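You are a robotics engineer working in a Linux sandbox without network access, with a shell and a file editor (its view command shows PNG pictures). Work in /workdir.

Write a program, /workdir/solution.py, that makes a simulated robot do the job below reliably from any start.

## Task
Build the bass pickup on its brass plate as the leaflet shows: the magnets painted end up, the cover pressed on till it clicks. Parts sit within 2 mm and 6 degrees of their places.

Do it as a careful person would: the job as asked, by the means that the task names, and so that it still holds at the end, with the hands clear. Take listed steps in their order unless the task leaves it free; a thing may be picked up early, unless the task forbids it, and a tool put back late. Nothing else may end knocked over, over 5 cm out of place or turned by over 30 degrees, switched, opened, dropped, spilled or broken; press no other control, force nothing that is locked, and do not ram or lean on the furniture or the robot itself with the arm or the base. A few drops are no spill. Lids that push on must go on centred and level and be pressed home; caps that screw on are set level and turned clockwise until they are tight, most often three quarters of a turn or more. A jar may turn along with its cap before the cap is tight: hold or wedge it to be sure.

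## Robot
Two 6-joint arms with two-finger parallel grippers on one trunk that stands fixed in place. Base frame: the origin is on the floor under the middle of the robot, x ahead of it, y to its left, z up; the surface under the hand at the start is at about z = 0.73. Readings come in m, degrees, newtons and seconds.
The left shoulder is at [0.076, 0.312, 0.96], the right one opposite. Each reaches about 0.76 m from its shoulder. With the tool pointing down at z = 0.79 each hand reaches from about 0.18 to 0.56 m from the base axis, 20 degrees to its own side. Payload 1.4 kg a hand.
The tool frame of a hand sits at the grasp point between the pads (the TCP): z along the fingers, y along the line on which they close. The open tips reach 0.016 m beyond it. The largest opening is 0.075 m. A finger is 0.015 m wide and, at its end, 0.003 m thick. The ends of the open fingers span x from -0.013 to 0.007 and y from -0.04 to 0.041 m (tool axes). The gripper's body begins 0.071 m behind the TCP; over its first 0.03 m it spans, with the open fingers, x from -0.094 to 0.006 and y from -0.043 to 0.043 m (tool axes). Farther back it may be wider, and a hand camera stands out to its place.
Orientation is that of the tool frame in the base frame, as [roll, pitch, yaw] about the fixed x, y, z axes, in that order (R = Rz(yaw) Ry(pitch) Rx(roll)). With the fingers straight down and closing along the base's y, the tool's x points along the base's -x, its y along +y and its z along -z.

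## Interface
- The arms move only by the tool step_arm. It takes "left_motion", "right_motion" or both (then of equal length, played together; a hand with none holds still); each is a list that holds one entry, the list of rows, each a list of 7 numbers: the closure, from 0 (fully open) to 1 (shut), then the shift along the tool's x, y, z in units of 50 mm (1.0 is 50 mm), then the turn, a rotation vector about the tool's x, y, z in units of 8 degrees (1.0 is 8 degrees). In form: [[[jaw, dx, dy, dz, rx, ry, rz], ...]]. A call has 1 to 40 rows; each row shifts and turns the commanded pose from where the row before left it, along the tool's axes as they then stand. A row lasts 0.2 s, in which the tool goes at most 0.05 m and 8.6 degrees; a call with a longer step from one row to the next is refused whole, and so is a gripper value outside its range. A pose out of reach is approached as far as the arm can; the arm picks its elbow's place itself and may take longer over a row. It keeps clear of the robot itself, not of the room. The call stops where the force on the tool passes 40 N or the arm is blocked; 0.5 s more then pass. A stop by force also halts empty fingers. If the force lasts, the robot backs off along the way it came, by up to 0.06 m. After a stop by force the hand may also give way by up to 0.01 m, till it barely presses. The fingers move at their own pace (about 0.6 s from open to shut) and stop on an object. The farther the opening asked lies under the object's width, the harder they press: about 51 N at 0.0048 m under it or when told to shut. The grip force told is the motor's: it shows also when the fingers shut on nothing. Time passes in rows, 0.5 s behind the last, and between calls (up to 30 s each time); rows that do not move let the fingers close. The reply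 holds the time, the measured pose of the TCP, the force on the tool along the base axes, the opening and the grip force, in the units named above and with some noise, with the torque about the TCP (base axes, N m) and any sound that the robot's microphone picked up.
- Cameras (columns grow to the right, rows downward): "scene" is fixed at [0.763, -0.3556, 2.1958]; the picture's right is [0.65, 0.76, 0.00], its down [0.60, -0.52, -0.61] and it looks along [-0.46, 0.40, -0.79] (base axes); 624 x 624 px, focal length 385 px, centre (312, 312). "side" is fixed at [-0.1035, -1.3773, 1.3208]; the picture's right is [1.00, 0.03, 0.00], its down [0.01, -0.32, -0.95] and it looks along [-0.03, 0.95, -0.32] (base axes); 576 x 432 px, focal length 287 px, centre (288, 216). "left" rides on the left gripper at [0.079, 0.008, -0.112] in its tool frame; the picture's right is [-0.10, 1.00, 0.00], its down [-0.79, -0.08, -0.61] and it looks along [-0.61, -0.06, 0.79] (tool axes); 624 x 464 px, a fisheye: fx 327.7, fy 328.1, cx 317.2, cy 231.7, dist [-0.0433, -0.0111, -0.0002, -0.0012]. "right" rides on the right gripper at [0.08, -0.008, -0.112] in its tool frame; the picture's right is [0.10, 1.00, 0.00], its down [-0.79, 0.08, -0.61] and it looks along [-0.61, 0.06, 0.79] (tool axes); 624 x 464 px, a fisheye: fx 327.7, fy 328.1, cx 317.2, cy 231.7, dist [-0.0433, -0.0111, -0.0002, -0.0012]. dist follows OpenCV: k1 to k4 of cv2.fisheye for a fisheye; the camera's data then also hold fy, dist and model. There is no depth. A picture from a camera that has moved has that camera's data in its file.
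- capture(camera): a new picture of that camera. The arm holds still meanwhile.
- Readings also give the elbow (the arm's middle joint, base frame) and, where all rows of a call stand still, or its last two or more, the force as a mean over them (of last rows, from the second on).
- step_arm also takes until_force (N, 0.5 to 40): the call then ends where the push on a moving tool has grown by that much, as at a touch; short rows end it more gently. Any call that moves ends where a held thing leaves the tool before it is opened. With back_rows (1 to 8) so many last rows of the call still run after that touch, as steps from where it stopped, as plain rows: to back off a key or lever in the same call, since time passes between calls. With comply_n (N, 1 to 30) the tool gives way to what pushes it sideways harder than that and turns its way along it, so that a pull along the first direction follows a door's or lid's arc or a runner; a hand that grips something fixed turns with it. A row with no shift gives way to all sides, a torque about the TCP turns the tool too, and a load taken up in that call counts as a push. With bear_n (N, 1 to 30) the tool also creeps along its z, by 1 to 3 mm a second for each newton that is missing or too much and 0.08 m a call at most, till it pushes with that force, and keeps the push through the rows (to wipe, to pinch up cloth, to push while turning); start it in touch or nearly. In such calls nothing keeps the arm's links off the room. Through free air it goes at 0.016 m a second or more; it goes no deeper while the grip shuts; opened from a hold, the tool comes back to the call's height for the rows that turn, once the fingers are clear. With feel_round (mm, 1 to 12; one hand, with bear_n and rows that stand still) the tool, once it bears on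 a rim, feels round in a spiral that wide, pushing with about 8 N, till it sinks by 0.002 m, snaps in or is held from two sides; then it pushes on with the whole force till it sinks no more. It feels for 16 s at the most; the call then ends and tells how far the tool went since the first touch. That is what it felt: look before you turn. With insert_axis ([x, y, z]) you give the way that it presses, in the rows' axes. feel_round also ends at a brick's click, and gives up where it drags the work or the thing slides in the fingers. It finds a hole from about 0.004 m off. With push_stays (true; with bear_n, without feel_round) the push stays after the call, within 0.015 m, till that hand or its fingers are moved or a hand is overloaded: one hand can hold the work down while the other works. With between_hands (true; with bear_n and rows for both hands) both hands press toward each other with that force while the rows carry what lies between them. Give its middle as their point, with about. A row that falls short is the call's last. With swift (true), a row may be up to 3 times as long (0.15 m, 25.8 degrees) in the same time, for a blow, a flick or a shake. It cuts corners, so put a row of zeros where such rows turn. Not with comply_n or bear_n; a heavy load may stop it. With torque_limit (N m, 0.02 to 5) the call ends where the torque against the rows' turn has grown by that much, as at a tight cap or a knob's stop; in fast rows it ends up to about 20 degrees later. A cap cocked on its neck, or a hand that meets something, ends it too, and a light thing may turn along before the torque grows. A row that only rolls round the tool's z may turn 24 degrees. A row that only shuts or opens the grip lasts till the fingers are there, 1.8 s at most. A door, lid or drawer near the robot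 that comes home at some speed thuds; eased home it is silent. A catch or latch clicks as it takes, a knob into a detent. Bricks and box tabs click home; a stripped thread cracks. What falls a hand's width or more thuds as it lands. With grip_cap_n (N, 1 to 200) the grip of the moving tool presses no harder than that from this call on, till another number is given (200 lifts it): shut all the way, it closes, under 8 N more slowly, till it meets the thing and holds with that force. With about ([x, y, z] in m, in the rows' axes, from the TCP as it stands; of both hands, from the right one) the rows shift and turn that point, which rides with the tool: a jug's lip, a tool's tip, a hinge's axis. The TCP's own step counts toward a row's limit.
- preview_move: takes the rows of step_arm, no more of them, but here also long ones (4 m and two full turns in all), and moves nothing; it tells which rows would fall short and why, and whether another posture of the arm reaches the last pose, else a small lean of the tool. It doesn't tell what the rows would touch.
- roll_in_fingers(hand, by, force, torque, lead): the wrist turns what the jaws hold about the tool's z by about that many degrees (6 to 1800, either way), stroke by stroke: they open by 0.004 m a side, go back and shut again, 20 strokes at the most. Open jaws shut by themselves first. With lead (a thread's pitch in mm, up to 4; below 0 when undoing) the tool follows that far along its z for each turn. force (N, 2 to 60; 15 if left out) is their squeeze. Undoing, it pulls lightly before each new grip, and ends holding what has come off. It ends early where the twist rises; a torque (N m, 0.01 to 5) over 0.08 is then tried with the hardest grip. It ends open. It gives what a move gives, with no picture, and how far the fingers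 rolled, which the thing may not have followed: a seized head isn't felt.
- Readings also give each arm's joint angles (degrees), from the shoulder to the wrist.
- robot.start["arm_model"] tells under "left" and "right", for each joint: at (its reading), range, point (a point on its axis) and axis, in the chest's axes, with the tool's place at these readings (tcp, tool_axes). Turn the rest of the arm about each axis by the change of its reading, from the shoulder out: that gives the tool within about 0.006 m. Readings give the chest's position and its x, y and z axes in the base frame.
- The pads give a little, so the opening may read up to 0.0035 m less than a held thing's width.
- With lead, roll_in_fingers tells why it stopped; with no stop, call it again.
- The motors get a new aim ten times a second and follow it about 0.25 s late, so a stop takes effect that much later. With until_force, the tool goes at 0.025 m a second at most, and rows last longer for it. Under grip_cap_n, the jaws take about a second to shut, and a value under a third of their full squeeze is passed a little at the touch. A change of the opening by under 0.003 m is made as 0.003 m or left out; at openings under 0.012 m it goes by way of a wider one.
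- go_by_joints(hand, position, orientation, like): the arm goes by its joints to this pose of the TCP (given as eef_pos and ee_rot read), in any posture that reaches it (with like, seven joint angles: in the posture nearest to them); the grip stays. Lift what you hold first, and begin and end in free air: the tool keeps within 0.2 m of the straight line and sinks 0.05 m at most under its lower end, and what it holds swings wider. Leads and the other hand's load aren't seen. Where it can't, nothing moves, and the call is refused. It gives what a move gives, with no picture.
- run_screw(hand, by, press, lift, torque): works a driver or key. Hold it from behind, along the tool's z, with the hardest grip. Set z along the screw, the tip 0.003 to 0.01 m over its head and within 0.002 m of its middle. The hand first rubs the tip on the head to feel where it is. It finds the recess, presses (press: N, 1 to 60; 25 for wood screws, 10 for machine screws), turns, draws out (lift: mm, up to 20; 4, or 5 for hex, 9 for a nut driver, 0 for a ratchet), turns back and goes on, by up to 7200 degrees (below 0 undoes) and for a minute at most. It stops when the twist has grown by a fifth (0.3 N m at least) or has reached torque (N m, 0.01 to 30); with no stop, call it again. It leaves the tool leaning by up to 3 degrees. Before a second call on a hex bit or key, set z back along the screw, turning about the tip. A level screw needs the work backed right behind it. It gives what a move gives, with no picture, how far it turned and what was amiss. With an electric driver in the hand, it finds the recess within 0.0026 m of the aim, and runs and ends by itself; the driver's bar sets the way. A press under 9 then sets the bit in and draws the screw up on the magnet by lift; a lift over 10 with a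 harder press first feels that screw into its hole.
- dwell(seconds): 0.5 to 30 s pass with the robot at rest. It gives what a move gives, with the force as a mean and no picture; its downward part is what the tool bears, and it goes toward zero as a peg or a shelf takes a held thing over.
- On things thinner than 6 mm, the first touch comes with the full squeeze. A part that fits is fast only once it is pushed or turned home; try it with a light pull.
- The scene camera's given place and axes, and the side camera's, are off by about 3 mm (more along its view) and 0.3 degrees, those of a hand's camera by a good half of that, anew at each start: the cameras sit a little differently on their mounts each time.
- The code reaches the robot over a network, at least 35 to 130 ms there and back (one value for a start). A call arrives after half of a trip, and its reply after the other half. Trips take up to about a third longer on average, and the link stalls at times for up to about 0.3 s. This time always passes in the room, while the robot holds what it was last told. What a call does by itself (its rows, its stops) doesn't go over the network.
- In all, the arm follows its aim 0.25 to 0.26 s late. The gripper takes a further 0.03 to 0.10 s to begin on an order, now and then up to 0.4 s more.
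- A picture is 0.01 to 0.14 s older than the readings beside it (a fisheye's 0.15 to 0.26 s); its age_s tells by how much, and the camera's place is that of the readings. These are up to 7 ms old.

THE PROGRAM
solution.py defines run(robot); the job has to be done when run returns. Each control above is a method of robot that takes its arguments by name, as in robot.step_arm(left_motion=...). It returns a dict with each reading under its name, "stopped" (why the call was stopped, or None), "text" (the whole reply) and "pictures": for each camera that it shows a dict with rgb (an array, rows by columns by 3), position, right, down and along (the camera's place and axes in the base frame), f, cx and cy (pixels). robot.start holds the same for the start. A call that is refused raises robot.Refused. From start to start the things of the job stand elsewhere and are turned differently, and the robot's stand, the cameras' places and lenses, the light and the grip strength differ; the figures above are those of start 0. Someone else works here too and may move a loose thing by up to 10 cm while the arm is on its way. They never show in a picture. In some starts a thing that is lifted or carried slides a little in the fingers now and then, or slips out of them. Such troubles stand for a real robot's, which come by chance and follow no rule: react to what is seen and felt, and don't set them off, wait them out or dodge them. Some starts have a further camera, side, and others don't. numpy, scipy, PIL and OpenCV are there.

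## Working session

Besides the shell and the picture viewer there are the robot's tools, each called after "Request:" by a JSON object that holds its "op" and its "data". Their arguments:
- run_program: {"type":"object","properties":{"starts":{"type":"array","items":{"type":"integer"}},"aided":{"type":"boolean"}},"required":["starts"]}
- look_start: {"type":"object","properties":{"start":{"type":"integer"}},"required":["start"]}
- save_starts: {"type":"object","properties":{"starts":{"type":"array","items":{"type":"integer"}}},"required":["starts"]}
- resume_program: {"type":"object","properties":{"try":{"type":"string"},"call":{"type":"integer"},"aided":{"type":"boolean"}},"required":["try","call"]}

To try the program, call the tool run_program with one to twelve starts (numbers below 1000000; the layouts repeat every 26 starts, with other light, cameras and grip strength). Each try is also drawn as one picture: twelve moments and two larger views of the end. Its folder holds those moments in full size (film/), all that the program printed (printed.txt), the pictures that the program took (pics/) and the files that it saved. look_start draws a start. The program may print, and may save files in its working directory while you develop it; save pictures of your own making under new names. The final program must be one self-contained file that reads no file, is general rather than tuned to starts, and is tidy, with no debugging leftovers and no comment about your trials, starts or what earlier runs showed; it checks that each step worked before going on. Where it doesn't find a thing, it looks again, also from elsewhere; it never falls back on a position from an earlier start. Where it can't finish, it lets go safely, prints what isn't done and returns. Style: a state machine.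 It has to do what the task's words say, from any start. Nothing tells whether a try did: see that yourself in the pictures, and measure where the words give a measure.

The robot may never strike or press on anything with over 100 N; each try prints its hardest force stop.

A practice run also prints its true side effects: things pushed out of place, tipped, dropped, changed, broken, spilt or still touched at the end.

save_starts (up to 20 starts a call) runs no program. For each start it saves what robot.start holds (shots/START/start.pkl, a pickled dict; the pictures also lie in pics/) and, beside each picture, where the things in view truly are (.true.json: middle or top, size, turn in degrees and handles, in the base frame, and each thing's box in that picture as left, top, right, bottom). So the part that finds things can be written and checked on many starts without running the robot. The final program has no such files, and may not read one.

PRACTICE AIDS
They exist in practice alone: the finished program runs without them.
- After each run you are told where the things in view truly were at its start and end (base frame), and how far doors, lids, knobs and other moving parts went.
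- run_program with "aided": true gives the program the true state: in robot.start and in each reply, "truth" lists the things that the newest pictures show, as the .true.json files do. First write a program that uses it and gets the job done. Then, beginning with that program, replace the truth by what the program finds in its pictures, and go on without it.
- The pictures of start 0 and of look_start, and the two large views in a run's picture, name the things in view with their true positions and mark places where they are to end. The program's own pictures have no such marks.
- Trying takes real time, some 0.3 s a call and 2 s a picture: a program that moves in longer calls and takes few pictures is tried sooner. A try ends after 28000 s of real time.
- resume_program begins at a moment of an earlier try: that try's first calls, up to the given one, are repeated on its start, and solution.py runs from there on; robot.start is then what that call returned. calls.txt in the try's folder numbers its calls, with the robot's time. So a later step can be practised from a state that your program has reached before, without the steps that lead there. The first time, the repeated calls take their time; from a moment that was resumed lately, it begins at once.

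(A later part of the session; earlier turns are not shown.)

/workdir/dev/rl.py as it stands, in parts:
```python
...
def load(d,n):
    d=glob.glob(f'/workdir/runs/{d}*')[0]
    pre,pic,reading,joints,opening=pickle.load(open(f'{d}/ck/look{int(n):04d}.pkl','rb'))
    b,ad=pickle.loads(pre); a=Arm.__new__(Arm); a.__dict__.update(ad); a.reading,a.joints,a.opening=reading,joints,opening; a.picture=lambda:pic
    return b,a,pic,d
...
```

```bash
cd /workdir && cat src/f_plan.py dev/hooks.py dev/build.sh dev/r1.py dev/m.py dev/z.py dev/sim.py; ls runs
```

```text
def finger_points():
    """Points all over a finger, close together near its end."""
    points = []
    for z in (16, 13, 10, 6, 2, -3, -10, -19, -27, -35):
        front, thickness = (np.interp(-z, -FINGER_FRONT[:, 2], FINGER_FRONT[:, i]) for i in (0, 1))
        back = np.interp(-z, -FINGER_BACK[:, 2], FINGER_BACK[:, 0])
        points += itertools.product(np.linspace(back, front, int(min((front - back) / 4, 7)) + 2), (0, thickness), [z])
    return np.array(points)


FINGER_POINTS = finger_points()
FINGER_TIP = np.vstack([FINGER_END, FINGER_BACK[:1]])


def hand_points(tool, opening):
    return place(tool, np.vstack([*both_fingers(FINGER_POINTS, opening), HAND_CORNERS]))


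def grip_at(yaw, pitch, depth, offset=0.0):
    """The tool's pose on a part's top face, with the fingers' lowest points this far below it."""
    axes = hand_axes(yaw, pitch)
    position = -axes @ (1.0 + 0.05 * pitch, 0, 16)
    position[2] = -depth - (FINGER_TIP @ axes.T)[:, 2].min()
    return frame(position + (0, offset, 0), axes)


class Move:
    """How a part gets from where it lies to its goal.

    The hand takes it at pick, and holds it at hold (both in the part's frame), opened to
    these widths before and after. goal is a seat or a pose, and spin turns the part there.
    """

    def __init__(self, arm, part, pick, opening, hold, goal, spin, release):
        self.arm, self.part, self.pick, self.opening = arm, part, pick, opening
        self.hold, self.goal, self.spin, self.release = hold, goal, spin, release


class Planner:
    """Chooses hands and postures that are in reach, clear of other things and give the camera a good view."""

    def __init__(self, arms, bench):
        self.arms, self.bench = arms, bench

    @staticmethod
    def strain(arm, tool):
        slack = arm.slack(tool)
        return np.inf if slack < 1.5 else 60 / slack

    def room(self, tool, part, widths):
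        """The widest of these openings with which the hand stays clear, and a cost for being near things."""
        for extra in widths:
            gap = self.bench.gap_to(hand_points(tool, part.size[0] + extra), but=part)
            if gap > 1.0:
                return part.size[0] + extra, 8 / gap + 30 / extra
        return None, np.inf

    def viewpoint(self, point, arms=None):
        """A hand and a pose from which its camera looks down on a point."""
        options = []
        for arm, pitch, yaw in itertools.product(arms or self.arms, (-20, 0, 20), range(-120, 121, 40)):
            axes = hand_axes(yaw, pitch)
            tool = frame(point - axes @ (0, 0, 100), axes)
            if self.bench.gap_to(hand_points(tool, FULL_OPENING)) > 30:
                options.append((pitch + self.strain(arm, tool), len(options), arm, tool))
        best = min(options, default=(np.inf,))
        return best[2:] if best[0] < np.inf else (None, None)

    def picks(self, arm, part, pitch, depth, offset):
        """The best way to take a part with this grip: cost, pick, opening and hold."""
        if part.kind in MAGNETS:
            turns, rolls = range(-180, 180, 20), (0,)
        else:
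            turns, rolls = (-90, 90), (0, -6, 6, -12, 12, -18, 18)
        best = (np.inf,)
        for roll, yaw in itertools.product(rolls, turns):
            if abs(roll) < best[0]:
                hold = grip_at(yaw, pitch, depth, offset * np.sign(yaw))
                pick = frame((0, 0, -depth / 2), turn(Y, roll)) @ frame((0, 0, depth / 2)) @ hold
                cost = abs(roll) + self.strain(arm, part.pose @ pick)
                if cost < best[0]:
                    opening, crowding = self.room(part.pose @ pick, part, (14, 9, 6, 4))
                    best = min(best, (cost + crowding, pick, opening, hold), key=lambda option: option[0])
        return best

    def places(self, arm, part, hold, goal):
        """The best way to bring a part that is held so to its goal: cost, spin and release."""
        pose = self.bench.pose_of(goal) if isinstance(goal, Seat) else goal
        best = (np.inf,)
        for spin in range(-180, 180, 20 if part.kind in MAGNETS else 180):
            tool = pose @ flat(0, 0, 0, spin) @ hold
            cost = self.strain(arm, tool)
            if cost < best[0]:
                release, crowding = self.room(raised(tool, self.drop(part, goal)), part, (6, 4))
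                best = min(best, (cost + crowding, spin, release), key=lambda option: option[0])
        return best

    def drop(self, part, goal):
        """How far above its goal a part has to be let go, because the fingers would land on a coil."""
        if not isinstance(goal, Seat) or part.kind == "cover":
            return 0.0
        if part.kind == "coil":
            return self.depth(part, goal) + 1.2 if any(other.seat for other in self.bench.parts) else 0.0
        return self.depth(part, goal) + 1.5 + SIZES["coil"][2] - part.size[2]

    def depth(self, part, goal):
        if part.kind == "coil" and isinstance(goal, Seat) and any(other.seat for other in self.bench.parts):
            return 3.2
        return 9.0

    def plan(self, part, goal, arms=None, pitches=(-24, -16, -8, 0, 10, 20, 28, 36, 42)):
        """The best move of a part to its goal, or None."""
        offsets = (0,) if part.kind in MAGNETS else (0, -8, 8, -16, 16)
        grips = sorted(((pitch + 24) * 0.6 + abs(offset), pitch, offset) for pitch in pitches for offset in offsets)
        least, best = np.inf, None
        for (awkwardness, pitch, offset), arm in itertools.product(grips, arms or self.arms):
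            if awkwardness + 10 > least:
                break
            depth = self.depth(part, goal)
            cost, *_ = self.places(arm, part, grip_at(90, pitch, depth, offset), goal)
            if awkwardness + cost + 5 > least or cost == np.inf:
                continue
            picking = self.picks(arm, part, pitch, depth, offset)
            if awkwardness + cost + picking[0] < least:
                placing = self.places(arm, part, picking[3], goal)
                if placing[0] < np.inf:
                    least = awkwardness + cost + picking[0]
                    best = Move(arm, part, *picking[1:], goal, *placing[1:])
        return best




# ---- dev hooks
import pickle as _pk, time as _time, os as _os, traceback as _tb
np.set_printoptions(precision=2, suppress=True, linewidth=200)
LOG = []; _F = open('log.txt', 'w'); _os.makedirs('ov', exist_ok=True); _os.makedirs('ck', exist_ok=True)
def say(*a): print(*a, file=_F, flush=True)
class Counted:
    def __init__(s, r): s.r = r; s.n = 0; s.start = r.start; s.Refused = r.Refused; s.truth = r.start.get('truth'); s.t = 0
    def __getattr__(s, k):
        if k.startswith('__'): raise AttributeError(k)
        def f(**kw):
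            s.n += 1; r = getattr(s.r, k)(**kw); s.truth = r.get('truth', s.truth); s.t = r.get('time', s.t)
            odd = [l for l in r['text'].split('\n') if l and not l.startswith(('time', 'left_', 'right_', 'chest', 'truth', 'left joints', 'right joints')) and k != 'capture']
            if odd or r.get('stopped'): say('   TEXT', s.n, r.get('stopped'), odd)
            return r
        return f
def nm(p): return p.kind + '(%.1f %.1f %.1f y%.1f t%.1f)' % (*p.pose[:3, 3], yaw_of(p.pose), tilt_of(p.pose))
_fit = View.fit
def _fit2(self, pose, edges, *a, **k):
    f = _fit(self, pose, edges, *a, **k)
    self.__dict__.setdefault('fits', []).append((next((n for n, e in PART_EDGES.items() if e is edges), 'board' if edges is BOARD_EDGES else 'held' if len(edges) < 20 else '?'), f))
    return f
View.fit = _fit2
_picture = Arm.picture
def _pic(self):
    self.last_picture = _picture(self); return self.last_picture
Arm.picture = _pic
def overlay(bench, view, rgb, name):
    im = cv2.resize(rgb[..., ::-1], None, fx=2, fy=2, interpolation=cv2.INTER_CUBIC)
    for pose, e, c in [(np.eye(4), BOARD_EDGES, (255, 255, 0))] + [(p.pose, PART_EDGES[p.kind], (0, 255, 0)) for p in [bench.plate] + bench.parts]:
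        px = view.pixels(place(pose, e[:, :3]))
        for q in px[view.is_clear(view.blind, px)]: cv2.circle(im, tuple(int(v) for v in np.round((q * 2 + .5) * 4)), 3, c, -1, cv2.LINE_AA, 2)
    cv2.imwrite(name, im[::-1, ::-1], [1, 88])
_look = Bench.look
def _look2(self, arm):
    before = arm.pose; n0 = list(self.parts)
    pre = _pk.dumps((self, {k: v for k, v in arm.__dict__.items() if k not in ('robot', 'last_picture')}))
    v = _look(self, arm); n = arm.robot.n
    _pk.dump((pre, arm.last_picture, arm.reading, arm.joints, arm.opening), open('ck/look%04d.pkl' % n, 'wb'))
    last = {}
    for k, f in v.fits: last.setdefault(k, []).append('%d/%d' % (f.met, f.shown))
    say(' look', n, arm.side[0], 'ok' if v.located else 'LOST', 'corr', difference(arm.pose, before), 'op %.1f' % arm.opening, ' '.join(k + ':' + ','.join(x if len(x) < 4 else x[:1] + ['..%d..' % len(x)] + x[-1:]) for k, x in last.items() if k != '?'),
        ('load ' + nm(arm.load) + ' ' + str(arm.load_in_hand[:3, 3]) + ('' if v.load_seen else ' UNSEEN')) if arm.load else '', ['GONE ' + nm(p) for p in n0 if p not in self.parts] or '')
    overlay(self, v, arm.last_picture['rgb'], 'ov/%04d.jpg' % n)
    return v
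Bench.look = _look2
_settle = Arm.settle
def _settle2(self, pose, *a, **k):
    n = self.robot.n; ok = _settle(self, pose, *a, **k)
    say('  settle', self.robot.n - n, ok, difference(pose, self.pose), 'aim-read', (self.aim - self.reading)[:3, 3].round(1), 'F', self.force)
    return ok
Arm.settle = _settle2
_take = Arm.take_readings
_M = open('moves.pkl', 'wb')
def _take2(self, reply):
    _take(self, reply)
    if hasattr(self, 'aim'): _pk.dump(('move', self.side, self.robot.n, reply['time'], self.aim, self.reading, self.joints, self.force, self.opening), _M); _M.flush()
Arm.take_readings = _take2
_saw = Arm.saw_itself_at
def _saw2(self, pose, doubt):
    _pk.dump(('saw', self.side, self.robot.n, self.robot.t, pose, self.reading, self.joints, self.world, doubt, self.load and self.load.kind), _M); _saw(self, pose, doubt)
Arm.saw_itself_at = _saw2
def describe(m):
    return '%s %s pitch %.0f open %.0f spin %.0f' % (m.arm.side, nm(m.part), np.degrees(np.arcsin(-m.hold[2, 0])), m.opening, m.spin)
def drive(robot, stop=lambda job, state: False, resume=None):
    robot = Counted(robot)
    if resume:
        job, name, robot.n, seats = _pk.load(open(resume, 'rb')); SEATS[:] = seats
        for a in job.arms: a.robot = robot
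        state = getattr(job, name)
    else:
        job = Job(robot); state = job.find_kit
    try:
        while state and not stop(job, state):
            for a in job.arms: a.robot = None; a.last_picture = None
            _pk.dump((job, state.__name__, robot.n, SEATS), open('ck/%04d_%s.pkl' % (robot.n, state.__name__), 'wb'))
            for a in job.arms: a.robot = robot
            say('STATE', robot.n, 't%.0f' % robot.t, state.__name__, describe(job.move) if state.__name__ == 'approach' else '')
            if state.__name__ in ('choose', 'finish'): say('  parts', *[nm(p) + ('*' if p.seat else '') for p in [job.bench.plate] + job.bench.parts if p.kind not in MAGNETS], 'leaflet', job.bench.leaflet, 'magnets', sum(p.kind in MAGNETS for p in job.bench.parts))
            state = state()
    except Exception:
        say(_tb.format_exc()); print(_tb.format_exc()[-400:])
    return job
import sys as _sys, types as _ty
_m = _ty.ModuleType('lib'); _m.__dict__.update(globals()); _sys.modules['lib'] = _m
for _c in (Job, Arm, Bench, Part, Seat, Move, Planner, Kinematics, ReadingError): _c.__module__ = 'lib'
#!/bin/bash
cd /workdir; cat src/*.py > dev/lib.py
if [ -z "$1" ]; then cp dev/lib.py solution.py; else cat dev/lib.py dev/hooks.py $1 > solution.py; fi
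python3 -m py_compile solution.py
def run(robot):
    drive(robot)
import sys,cv2,numpy as np,glob
d=sys.argv[1]; sc=float(sys.argv[2]); cols=int(sys.argv[3])
d=glob.glob(f'/workdir/runs/{d}*')[0]
ims=[]
for n in sys.argv[4:]:
    im=cv2.resize(cv2.imread(f'{d}/ov/{int(n):04d}.jpg'),None,fx=sc,fy=sc,interpolation=cv2.INTER_AREA); cv2.putText(im,n,(5,25),0,.8,(255,255,255),2); ims.append(im)
while len(ims)%cols: ims.append(ims[0]*0)
cv2.imwrite('/tmp/p.png',np.vstack([np.hstack(ims[i:i+cols]) for i in range(0,len(ims),cols)]))
"""zoomed crops round the grip"""
import sys,cv2,numpy as np,glob
d=glob.glob(f'/workdir/runs/{sys.argv[1]}*')[0]; half=int(sys.argv[2]); cols=int(sys.argv[3]); ims=[]
for n in sys.argv[4:]:
    im=cv2.imread(f'{d}/ov/{int(n):04d}.jpg'); cy,cx=530,612
    im=cv2.resize(im[max(cy-half,0):cy+half,cx-half:cx+half],(480,480),interpolation=cv2.INTER_CUBIC); cv2.putText(im,n,(5,25),0,.8,(255,255,255),2); ims.append(im)
while len(ims)%cols: ims.append(ims[0]*0)
cv2.imwrite('/tmp/p.png',np.vstack([np.hstack(ims[i:i+cols]) for i in range(0,len(ims),cols)]))
import sys,pickle,json,time; sys.path.insert(0,'/workdir/dev')
from lib import *
np.set_printoptions(precision=1,suppress=True,linewidth=200)
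class R: pass
def setup(s):
    r=R(); r.start=pickle.load(open(f'/workdir/shots/{s}/start.pkl','rb'))
    T={}
    import glob
    for f in glob.glob(f'/workdir/shots/{s}/pics/*.true.json'):
        for t in json.load(open(f))['things']: T[(t['name'],tuple(t['centre']))]=t
    T=list(T.values())
    C={(550,-50):(0,20),(500,0):(1,18,25),(500,-50):(2,8,19),(500,-100):(3,9,10,13,21),(500,50):(4,12,23,24),(500,100):(5,),(550,50):(6,14),(550,100):(7,),(550,0):(11,15,16,17,22)}
    c=[k for k,v in C.items() if s%26 in v][0]
    arms=[Arm(r,x) for x in ('right','left')]
    for a in arms: a.world=frame((*c,739))
    b=Bench(); b.leaflet=165
    for t in T:
        for kind in ('coil','cover'):
            if kind in t['name']:
                m=np.array(t['centre'])*1000-(*c,739); yaw=t['yaw']+90
                o=np.abs(m[:2])-BOARD_HALF; k=o.argmax(); n=np.zeros(3); n[k]=np.sign(m[k])
                Rm=turn(np.cross(Z,n),t['tilt'])@turn(Z,yaw)
                b.parts.append(Part(kind,frame(m,Rm)@frame((0,0,SIZES[kind][2]/2))))
    for (x,y),col in zip(RACK_SLOTS,'blue red red blue red blue blue red'.split()): b.parts.append(Part(col,frame((x,y,SIZES[col][2]))))
    return arms,b,c
def desc(m,b):
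    if m is None: return 'NONE'
    z=m.hold[:3,2]; x=m.hold[:3,0]
    pitch=np.degrees(np.arcsin(-x[2]))
    g=b.pose_of(m.goal) if isinstance(m.goal,Seat) else m.goal
    return f"{m.arm.side[0]}p{pitch:.0f}"+(f"r{norm(difference(m.pick,m.hold)[3:]):.0f}" if norm(m.pick-m.hold)>1e-6 else '')+f"s{m.arm.slack(m.part.pose@m.pick):.0f}/{m.arm.slack(g@flat(0,0,0,m.spin)@m.hold):.0f}"
if __name__=='__main__':
  for s in map(int,sys.argv[1:]):
    arms,b,c=setup(s); P=Planner(arms,b); out=[]; t0=time.time()
    for seat in SEATS:
        ps=[p for p in b.parts if p.kind==seat.kind and not p.seat]
        if not ps: out.append('-'); b.parts.append(Part(seat.kind,b.pose_of(seat))); b.parts[-1].seat=seat; continue
        m=P.plan(ps[0],seat); out.append(desc(m,b))
        ps[0].pose=b.pose_of(seat); ps[0].seat=seat
    print(s,c,*out,f'{time.time()-t0:.0f}s',flush=True)
002_start1
004_start0
005_start9
006_start3
006_start9
007_start0
007_start1
007_start10
007_start11
007_start2
007_start3
007_start4
007_start5
007_start6
007_start7
007_start8
007_start9
008_start9
009_start9
010_start11
011_start1
011_start13
011_start6
```

View /workdir/start0/pics/000_scene.png

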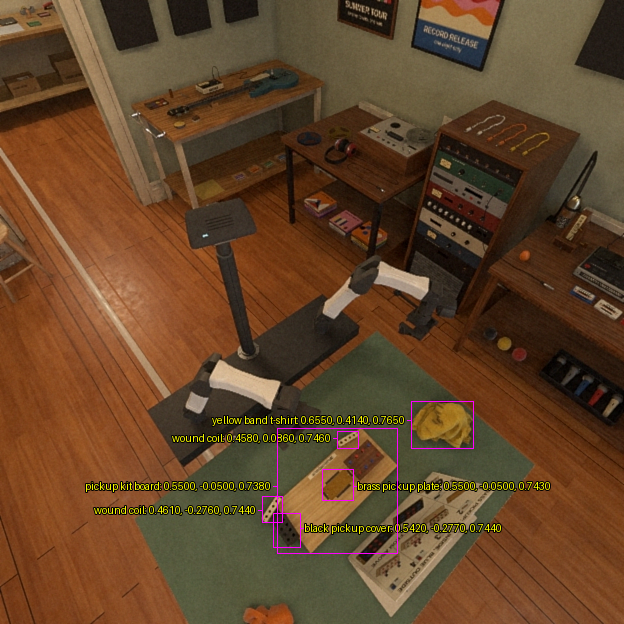

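```bash
cd /workdir && cut -c1-260 runs/009_start9/log.txt | head -130
```

```text
STATE 0 t0 find_kit 
STATE 13 t20 survey 
STATE 13 t20 choose 
  parts plate(0.0 0.0 2.6 y-0.0 t0.0) cover(-51.7 -135.2 15.4 y2.9 t0.3) coil(9.9 -135.1 14.0 y-4.7 t1.9) coil(86.0 -185.2 14.0 y29.7 t2.5) leaflet 168.5 magnets 8
STATE 13 t20 approach right coil(9.9 -135.1 14.0 y-4.7 t1.9) pitch -24 open 35 spin 0
 look 18 r ok corr [-0.42 13.99  0.5  -0.24 -0.73 -0.15] op 35.1 board:126/163,..14..,181/181 cover:139/160 coil:151/152,56/56 plate:57/60  
  settle 1 True [-0.06 -0.94  0.51  0.07 -0.11  0.02] aim-read [-0.7 -1.3 -0.9] F [-1.2 -0.4 -0.3]
 look 22 r ok corr [0.22 1.77 0.54 0.11 0.05 0.18] op 35.1 board:128/128,129/129 cover:138/170,..8..,140/170 coil:139/152,109/110 plate:34/36  
STATE 22 t35 grasp 
  settle 2 True [-0.16  0.07 -1.45  0.26 -0.01 -0.23] aim-read [-1.4  0.1 -2.5] F [ 1.2 -0.2 -0.8]
  settle 14 False [-1.17 -0.16 -1.19 -0.01  0.28 -0.08] aim-read [-1.4  0.3 -0.3] F [ 1.6 -0.4 -0.4]
 look 41 r ok corr [ 0.41 -1.37 -0.49 -0.04  0.05 -0.15] op 35.1 board:108/108,107/107 cover:146/178,..8..,147/178 coil:145/152,131/131  
  settle 4 True [-0.07 -0.22  0.34  0.15  0.02  0.  ] aim-read [-1.1  1.1  2.6] F [ 1.4 -0.5 -0.6]
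 look 48 r ok corr [ 0.08 -0.51 -0.45 -0.05  0.15 -0.06] op 21.0 board:106/106,103/106 coil:118/124,152/152 cover:158/189,..8..,158/189 load coil(9.3 -134.7 14.2 y-5.4 t0.9) [ 4.47 -0.01  7.92] 
STATE 49 t59 carry 
 look 52 r ok corr [-0.45  0.17 -0.39 -0.02 -0.05 -0.07] op 21.0 board:131/131,131/131 coil:104/124,103/124,152/152 cover:150/191,..8..,151/191 plate:38/39 load coil(7.0 -134.2 47.1 y-5.4 t0.8) [ 4.49 -0.04  7.86] 
 look 55 r ok corr [ 5.26 -4.89 -2.73 -0.17  0.25  0.14] op 21.0 board:30/249,..7..,229/229 coil:109/124 plate:49/54 load coil(17.8 -5.2 44.1 y-0.1 t0.6) [ 4.46 -0.04  7.94] 
STATE 55 t64 insert 
  settle 1 True [ 0.28  0.16 -0.8   0.15  0.2  -0.04] aim-read [-1.1  1.3  1.1] F [-1.3 -1.8 -0.3]
 look 59 r ok corr [ 0.62 -0.42 -0.32 -0.02 -0.1  -0.05] op 21.0 board:249/249,249/249 coil:120/124 plate:46/51 load coil(11.7 -0.7 25.6 y0.0 t0.4) [ 4.51 -0.04  7.85] 
  settle 6 True [0.02 0.   0.18 0.1  0.03 0.08] aim-read [0.6 1.  3.5] F [-3.   0.2  0.5]
 look 67 r ok corr [-0.05  0.44 -0.17  0.02 -0.02  0.04] op 21.0 board:248/248,248/248 coil:121/124 plate:54/57 load coil(11.2 0.4 22.8 y-0.1 t0.2) [ 4.5  -0.04  7.87] 
  settle 14 False [-0.22  1.15  0.25  0.1  -0.08  0.1 ] aim-read [0.8 1.7 2.5] F [-2.3  0.1 -0.2]
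  settle 3 False [ 0.08 -0.36 -1.31  0.11  0.02  0.04] aim-read [0.7 1.1 0.5] F [ 0.1  0.  -0.9]
  settle 1 True [ 0.29  0.41 -0.52  0.11 -0.17  0.06] aim-read [0.9 1.6 1.1] F [-2.1 -0.2 -0.3]
  settle 3 False [ 0.08  0.15  0.71 -0.23 -0.1  -0.17] aim-read [0.6 1.9 2.2] F [-1.2  0.3 -0.6]
  settle 3 False [-0.34 -0.36  0.08  0.01  0.28  0.08] aim-read [0.  1.1 1.9] F [ 0.7 -0.2  0.3]
  settle 0 True [-0.34 -0.36 -0.12  0.01  0.28  0.08] aim-read [0.  1.1 1.9] F [ 0.7 -0.2  0.3]
 look 93 r ok corr [-0.06 -0.16  0.28  0.07 -0.02  0.01] op 21.0 board:247/248,247/248 coil:121/124 plate:53/56 load coil(11.4 0.2 17.1 y0.0 t0.4) [ 4.53 -0.05  7.8 ] 
 look 97 r ok corr [ 0.11 -0.14 -0.03 -0.07  0.05  0.04] op 27.1 board:253/253,253/253 coil:136/152 plate:65/70  
STATE 97 t99 choose 
  parts plate(0.1 0.4 2.6 y0.1 t0.0) cover(-51.8 -135.1 16.4 y3.0 t0.5) coil(11.6 0.2 16.7 y0.0 t0.1)* coil(86.3 -185.0 13.7 y29.6 t0.1) leaflet 168.5 magnets 8
STATE 97 t99 approach right coil(86.3 -185.0 13.7 y29.6 t0.1) pitch -24 open 35 spin -180
 look 103 r ok corr [ 0.12  3.28  0.16  0.13  0.05 -0.  ] op 35.1 board:40/40,41/41 coil:152/152  
  settle 1 True [ 0.41  0.06 -1.42  0.06 -0.03 -0.02] aim-read [-0.5  0.1 -4.1] F [3.6 1.2 0.4]
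 look 107 r ok corr [ 0.57  1.38 -0.34  0.03 -0.04  0.11] op 35.1 board:35/35,35/35 coil:151/152  
STATE 107 t117 grasp 
  settle 3 True [-0.62 -0.16  0.68  0.12  0.05 -0.01] aim-read [-1.4 -0.8 -1.6] F [0.  0.3 0.1]
  settle 4 True [-0.01 -0.12 -0.28 -0.    0.09  0.06] aim-read [-1.6 -0.1 -3.3] F [-0.5  0.3 -0.1]
 look 117 r ok corr [ 0.32  0.91 -0.12  0.04  0.01  0.19] op 35.1 board:35/35,35/35 coil:152/152  
  settle 14 False [ 0.99  0.3   1.52  0.12 -0.18 -0.25] aim-read [0.8 1.3 1.9] F [ 0.   0.  -1.1]
 look 134 r ok corr [-0.03 -0.57 -0.02  0.02 -0.   -0.09] op 21.0 board:33/33,33/33 coil:117/125 load coil(84.6 -185.8 12.9 y30.0 t0.4) [ 0.72  0.01 13.72] 
STATE 135 t141 carry 
 look 138 r ok corr [-0.37  0.32  0.08  0.04 -0.09 -0.05] op 21.0 board:34/35,35/37 coil:105/125,104/125 load coil(83.1 -186.2 45.0 y30.0 t1.2) [ 0.75  0.02 13.71] 
 look 142 r ok corr [-0.95  1.98 -0.24 -0.17  0.11  0.29] op 20.8 board:254/257,253/257 coil:104/125,104/125,74/74 load coil(-12.1 1.9 45.6 y-179.5 t0.2) [ 0.94 -0.   16.07] 
STATE 142 t155 insert 
  settle 3 True [-0.07 -0.27  0.14  0.07  0.03  0.17] aim-read [ 1.4  0.1 -0.1] F [0.  0.6 0.6]
 look 148 r ok corr [-0.16  0.46 -0.03 -0.06 -0.    0.12] op 20.8 board:264/265,264/265 coil:121/125,76/77 plate:43/47 load coil(-11.2 1.1 24.5 y179.9 t0.8) [ 0.84  0.02 16.42] 
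  settle 9 True [-0.01  0.18  0.27 -0.04 -0.07  0.03] aim-read [2.2 1.1 5.7] F [ 0.  -0.3 -0.6]
 look 159 r ok corr [ 0.25 -0.68 -0.43  0.01 -0.05 -0.17] op 20.8 board:265/265,265/265 coil:122/125,78/78 plate:44/46 load coil(-11.1 -0.5 22.4 y179.8 t0.2) [ 0.83  0.03 16.5 ] 
  settle 14 False [ 0.42 -0.18  0.09 -0.05 -0.18 -0.04] aim-read [0.6 0.9 2.2] F [-0.6  0.7 -1. ]
  settle 3 False [-0.63 -1.57 -0.36 -0.14  0.19  0.05] aim-read [-0.7 -0.4  1.2] F [ 1.  -0.8  1.3]
  settle 3 False [ 0.81 -0.05 -0.34 -0.14 -0.08  0.21] aim-read [-0.2 -1.   0.2] F [-0.3  0.4 -0.2]
 look 181 r ok corr [ 0.38 -0.36  0.49  0.06 -0.04 -0.1 ] op 20.8 board:263/264,263/264 coil:122/125,90/90 plate:42/46 load coil(-11.8 0.1 21.9 y179.4 t0.4) [ 0.82  0.03 16.47] 
 look 185 r ok corr [-0.34  0.53 -0.44 -0.01  0.03  0.06] op 26.7 board:255/255,255/255 coil:89/89,152/152 plate:56/69  
STATE 185 t191 choose 
  parts plate(0.1 0.4 2.6 y-0.2 t0.0) cover(-51.8 -135.1 16.4 y3.0 t0.5) coil(11.7 0.1 16.7 y-0.2 t0.1)* coil(-11.1 0.2 16.8 y0.0 t0.2)* leaflet 168.5 magnets 8
STATE 185 t191 approach right red(-24.0 115.0 19.5 y-0.0 t0.0) pitch -24 open 24 spin 140
 look 190 r ok corr [ 2.72 -3.43 -0.83 -0.21  0.01 -0.12] op 23.7 board:342/352,352/360 cover:177/204 coil:150/152,128/128  
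  settle 1 True [-0.08  1.25 -1.01 -0.03  0.08  0.  ] aim-read [-1.1  0.5 -3.6] F [-1.9 -3.2  1.8]
 look 194 r ok corr [ 1.2   0.3  -0.02 -0.04  0.03  0.06] op 23.7 board:315/324,313/324 cover:68/82,..8..,67/79 coil:137/146,152/152  
STATE 194 t209 grasp 
  settle 2 True [ 0.37  0.02 -0.41  0.09 -0.   -0.13] aim-read [-1.7  1.4 -1.8] F [-0.7 -0.6  0. ]
  settle 7 True [-0.09  0.    0.11 -0.38  0.32  0.05] aim-read [-1.6 -0.3 -1.7] F [ 1.4  2.3 -0.1]
 look 206 r ok corr [-0.73  0.39 -0.89 -0.05  0.02  0.06] op 23.7 board:280/299,279/298 coil:108/112,152/152 plate:32/33  
  settle 14 False [ 0.27 -0.36  0.76 -0.01 -0.18 -0.06] aim-read [-0.1 -1.9 -1.9] F [0.  0.1 0.2]
 look 223 r ok corr [-0.55  1.33  0.62  0.18 -0.07  0.05] op 8.2 board:282/300,278/298 red:0/12,4/11 coil:107/110,152/152 load red(-24.5 116.3 20.1 y0.1 t0.2) [ 3.   -0.53  7.6 ] UNSEEN 
STATE 224 t235 carry 
 look 227 r ok corr [ 0.23 -0.25 -0.67  0.03  0.07 -0.09] op 8.2 board:320/332,321/331 red:0/12,4/11 cover:105/119 coil:141/144,152/152 plate:28/41 load red(-26.4 114.5 49.5 y0.1 t0.7) [ 3.   -0.53  7.6 ] UNSEEN 
 look 231 r ok corr [-1.7   1.11 -1.37 -0.13  0.08  0.33] op 8.2 board:266/267,266/267 red:1/11,4/10 cover:73/83 coil:73/84,147/147 plate:41/56 load red(9.8 -8.3 50.0 y140.5 t0.3) [ 3.   -0.53  7.6 ] UNSEEN 
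STATE 231 t248 insert 
  settle 2 True [-0.47 -0.21 -0.92 -0.07 -0.02  0.14] aim-read [-1.1 -1.9 -0.9] F [ 0.9 -0.3 -0.2]
 look 236 r ok corr [-0.12  0.32  0.27 -0.01 -0.04  0.02] op 8.2 board:263/263,263/263 red:0/11,3/10 cover:60/71,..8..,43/72 coil:80/89,149/149 plate:27/43 load red(12.0 -8.9 40.3 y139.7 t0.1) [ 3.   -0.53  7.6 ] UNSEEN 
  settle 14 False [ 0.67 -0.06 -0.75 -0.13  0.28 -0.05] aim-read [ 0.6 -0.3  0.3] F [-1.  -0.6  0.6]
 look 252 r ok corr [ 0.91 -0.98  0.04  0.02 -0.02 -0.2 ] op 8.2 board:262/262,261/262 red:1/11,4/10 cover:61/69 coil:71/88,150/150 plate:30/53 load red(11.9 -10.3 38.1 y139.7 t0.3) [ 3.   -0.53  7.6 ] UNSEEN 
  settle 14 False [-0.2  -0.49  0.47 -0.2   0.02  0.04] aim-read [-1.2 -0.7 -1.2] F [ 2.1 -0.6 -0.7]
  settle 2 True [0.16 0.41 0.57 0.19 0.1  0.1 ] aim-read [-1.2 -0.  -0.7] F [ 4.8  0.9 -1.6]
  settle 3 False [ 0.26 -0.71 -0.07 -0.12 -0.07 -0.42] aim-read [ 0.1 -0.8 -0.4] F [ 1.5 -0.2 -1.2]
  settle 1 True [ 0.03  0.5  -0.29 -0.01 -0.05 -0.22] aim-read [-0.  -0.  -0.1] F [ 2.6 -0.4 -0.5]
  settle 3 False [-0.17  0.68 -0.27 -0.04  0.14 -0.04] aim-read [0.3 0.6 0.3] F [-4.4 -1.1  0.6]
  settle 3 False [-0.29  0.24 -0.46 -0.06 -0.13  0.25] aim-read [-0.2  0.5 -1.4] F [-0.7 -0.7 -0.2]
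  settle 3 False [ 0.2  -0.93 -0.95 -0.14  0.11 -0.22] aim-read [-0.6 -0.5 -3.8] F [-3.9 -0.8  1.5]
  settle 3 False [-0.64 -0.56 -1.8  -0.34  0.18  0.14] aim-read [-1.9 -1.4 -7.1] F [ 1.1 -0.6  2.6]
 look 286 r ok corr [-0.28 -1.22  0.79  0.07  0.04 -0.03] op 8.2 board:260/260,260/260 red:1/11,3/11 cover:56/63 coil:87/94,148/149 plate:25/36 load red(11.9 -9.9 29.7 y139.7 t0.4) [ 3.   -0.53  7.6 ] UNSEEN 
 look 290 r ok corr [ 0.25  0.58 -0.32 -0.05 -0.05  0.07] op 15.1 board:261/261,261/261 coil:97/99,128/129 plate:40/58  
```

```bash
cd /workdir && python3 dev/m.py 009 0.5 3 67 159 185 223 252 290
```

```text
(no output)
```

View /tmp/p.png

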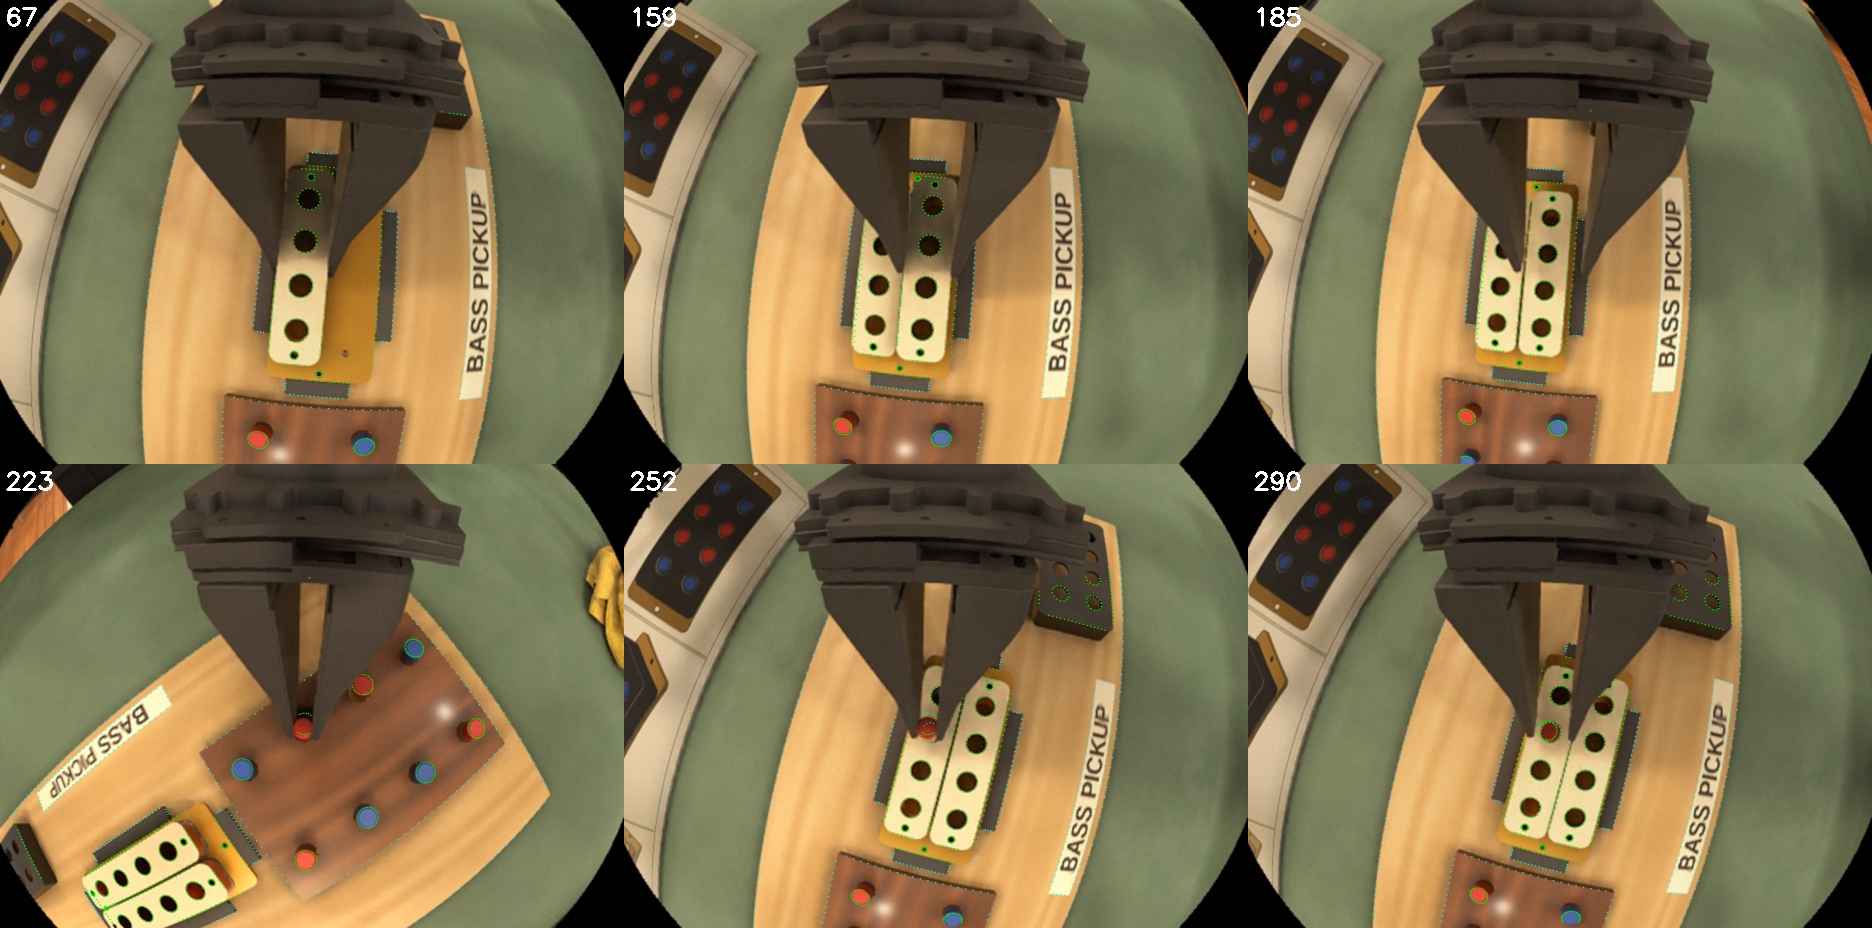

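```bash
cd /workdir && ls runs/009_start9 runs/009_start9/pics | head -30; sed -n 1,12p runs/009_start9/calls.txt | cut -c1-250; grep -h TEXT runs/0*/log.txt | cut -c1-200 | sort | uniq -c | sort -rn | head; python3 - <<'E'
import pickle
s=pickle.load(open('shots/0/start.pkl','rb')); print([k for k in s]); 
E
cat shots/0/pics/*scene.true.json | python3 -c "
import json,sys
for t in json.load(sys.stdin)['things']: print({k:v for k,v in t.items() if k!='box'})"
```

```text
runs/009_start9:
calls.txt
ck
film
film.png
log.txt
ov
pics
printed.txt
solution.py

runs/009_start9/pics:
000_left.json
000_left.png
000_right.json
000_right.png
000_scene.json
000_scene.png
000_side.json
000_side.png
005_right.json
005_right.png
007_left.json
007_left.png
011_right.json
011_right.png
016_left.json
016_left.png
022_right.json
022_right.png
1 2.2 s step_arm
2 4.4 s step_arm
3 5.5 s dwell
4 5.6 s capture
5 6.7 s dwell
6 6.8 s capture
7 10.1 s step_arm
8 11.2 s dwell
9 11.3 s capture
10 16.0 s step_arm
11 19.3 s step_arm
12 20.4 s dwell
      1    TEXT 76 None ["right joints allow a turn about the tool's z of: [10.0, -20.0]"]
      1    TEXT 75 None ["right joints allow a turn about the tool's z of: [10.0, -20.0]"]
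      1    TEXT 74 None ["left joints allow a turn about the tool's z of: [110.0, -130.0]"]
      1    TEXT 71 None ["left joints allow a turn about the tool's z of: [50.0, -190.0]"]
      1    TEXT 70 None ["left joints allow a turn about the tool's z of: [50.0, -190.0]"]
      1    TEXT 7 None ["right joints allow a turn about the tool's z of: [90.0, -150.0]"]
      1    TEXT 69 None ["right joints allow a turn about the tool's z of: [130.0, -110.0]"]
      1    TEXT 66 None ["right joints allow a turn about the tool's z of: [180.0, -60.0]"]
      1    TEXT 65 None ["right joints allow a turn about the tool's z of: [180.0, -60.0]"]
      1    TEXT 62 None ["right joints allow a turn about the tool's z of: [60.0, -190.0]"]
['stopped', 'text', 'time', 'left_eef_pos', 'left_ee_rot', 'left_force', 'left_wrist_torque', 'left_opening', 'left_finger_force', 'left_joint angles', 'left_elbow', 'right_eef_pos', 'right_ee_rot', 'right_force', 'right_wrist_torque', 'right_opening', 'right_finger_force', 'right_joint angles', 'right_elbow', 'chest position', 'chest axes', 'pictures', 'arm_model']
{'name': 'wound coil', 'centre': [0.458, 0.086, 0.746], 'size': [0.086, 0.021, 0.014], 'yaw': -101.0, 'tilt': 0, 'foot_top_z': [0.739, 0.753]}
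{'name': 'wound coil', 'centre': [0.461, -0.276, 0.744], 'size': [0.086, 0.021, 0.014], 'yaw': -76.0, 'tilt': 9, 'foot_top_z': [0.73, 0.757]}
{'name': 'blue pole magnet', 'centre': [0.574, 0.097, 0.748], 'size': [0.01, 0.01, 0.018], 'yaw': -90.0, 'tilt': 0, 'foot_top_z': [0.739, 0.757]}
{'name': 'red pole magnet', 'centre': [0.574, 0.129, 0.749], 'size': [0.01, 0.01, 0.02], 'yaw': -90.0, 'tilt': 0, 'foot_top_z': [0.739, 0.759]}
{'name': 'red pole magnet', 'centre': [0.526, 0.065, 0.749], 'size': [0.01, 0.01, 0.02], 'yaw': -90.0, 'tilt': 0, 'foot_top_z': [0.739, 0.759]}
{'name': 'blue pole magnet', 'centre': [0.526, 0.129, 0.748], 'size': [0.01, 0.01, 0.018], 'yaw': -90.0, 'tilt': 0, 'foot_top_z': [0.739, 0.757]}
{'name': 'blue pole magnet', 'centre': [0.574, 0.065, 0.748], 'size': [0.01, 0.01, 0.018], 'yaw': -90.0, 'tilt': 0, 'foot_top_z': [0.739, 0.757]}
{'name': 'red pole magnet', 'centre': [0.574, 0.033, 0.749], 'size': [0.01, 0.01, 0.02], 'yaw': -90.0, 'tilt': 0, 'foot_top_z': [0.739, 0.759]}
{'name': 'red pole magnet', 'centre': [0.526, 0.097, 0.749], 'size': [0.01, 0.01, 0.02], 'yaw': -90.0, 'tilt': 0, 'foot_top_z': [0.739, 0.759]}
{'name': 'blue pole magnet', 'centre': [0.526, 0.033, 0.748], 'size': [0.01, 0.01, 0.018], 'yaw': -90.0, 'tilt': 0, 'foot_top_z': [0.739, 0.757]}
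{'name': 'black pickup cover', 'centre': [0.542, -0.277, 0.744], 'size': [0.091, 0.049, 0.016], 'yaw': 177.0, 'tilt': 12, 'foot_top_z': [0.73, 0.757]}
{'name': 'brass pickup plate', 'centre': [0.55, -0.05, 0.743], 'size': [0.108, 0.05, 0.008], 'yaw': -90.0, 'tilt': 0, 'foot_top_z': [0.739, 0.747]}
{'name': 'pickup kit board', 'centre': [0.55, -0.05, 0.738], 'size': [0.42, 0.19, 0.016], 'yaw': -90.0, 'tilt': 0, 'foot_top_z': [0.73, 0.746]}
{'name': 'yellow band t-shirt', 'centre': [0.655, 0.414, 0.765], 'corners': [[0.755, 0.385, 0.736], [0.719, 0.516, 0.737], [0.57, 0.452, 0.74], [0.587, 0.305, 0.734]], 'top_z': 0.858, 'own_corners': [[0.65, 0.333, 0.732], [0.632, 0.409, 0.731], [0.753, 0.43, 0.731], [0.582, 0.353, 0.733]], 'lies_open': 0.17, 'neck': [0.708, 0.506, 0.732]}
```

```bash
cd /workdir && python3 dev/z.py 009 110 4 206 223 236 252 286 290 159 181
```

```text
(no output)
```

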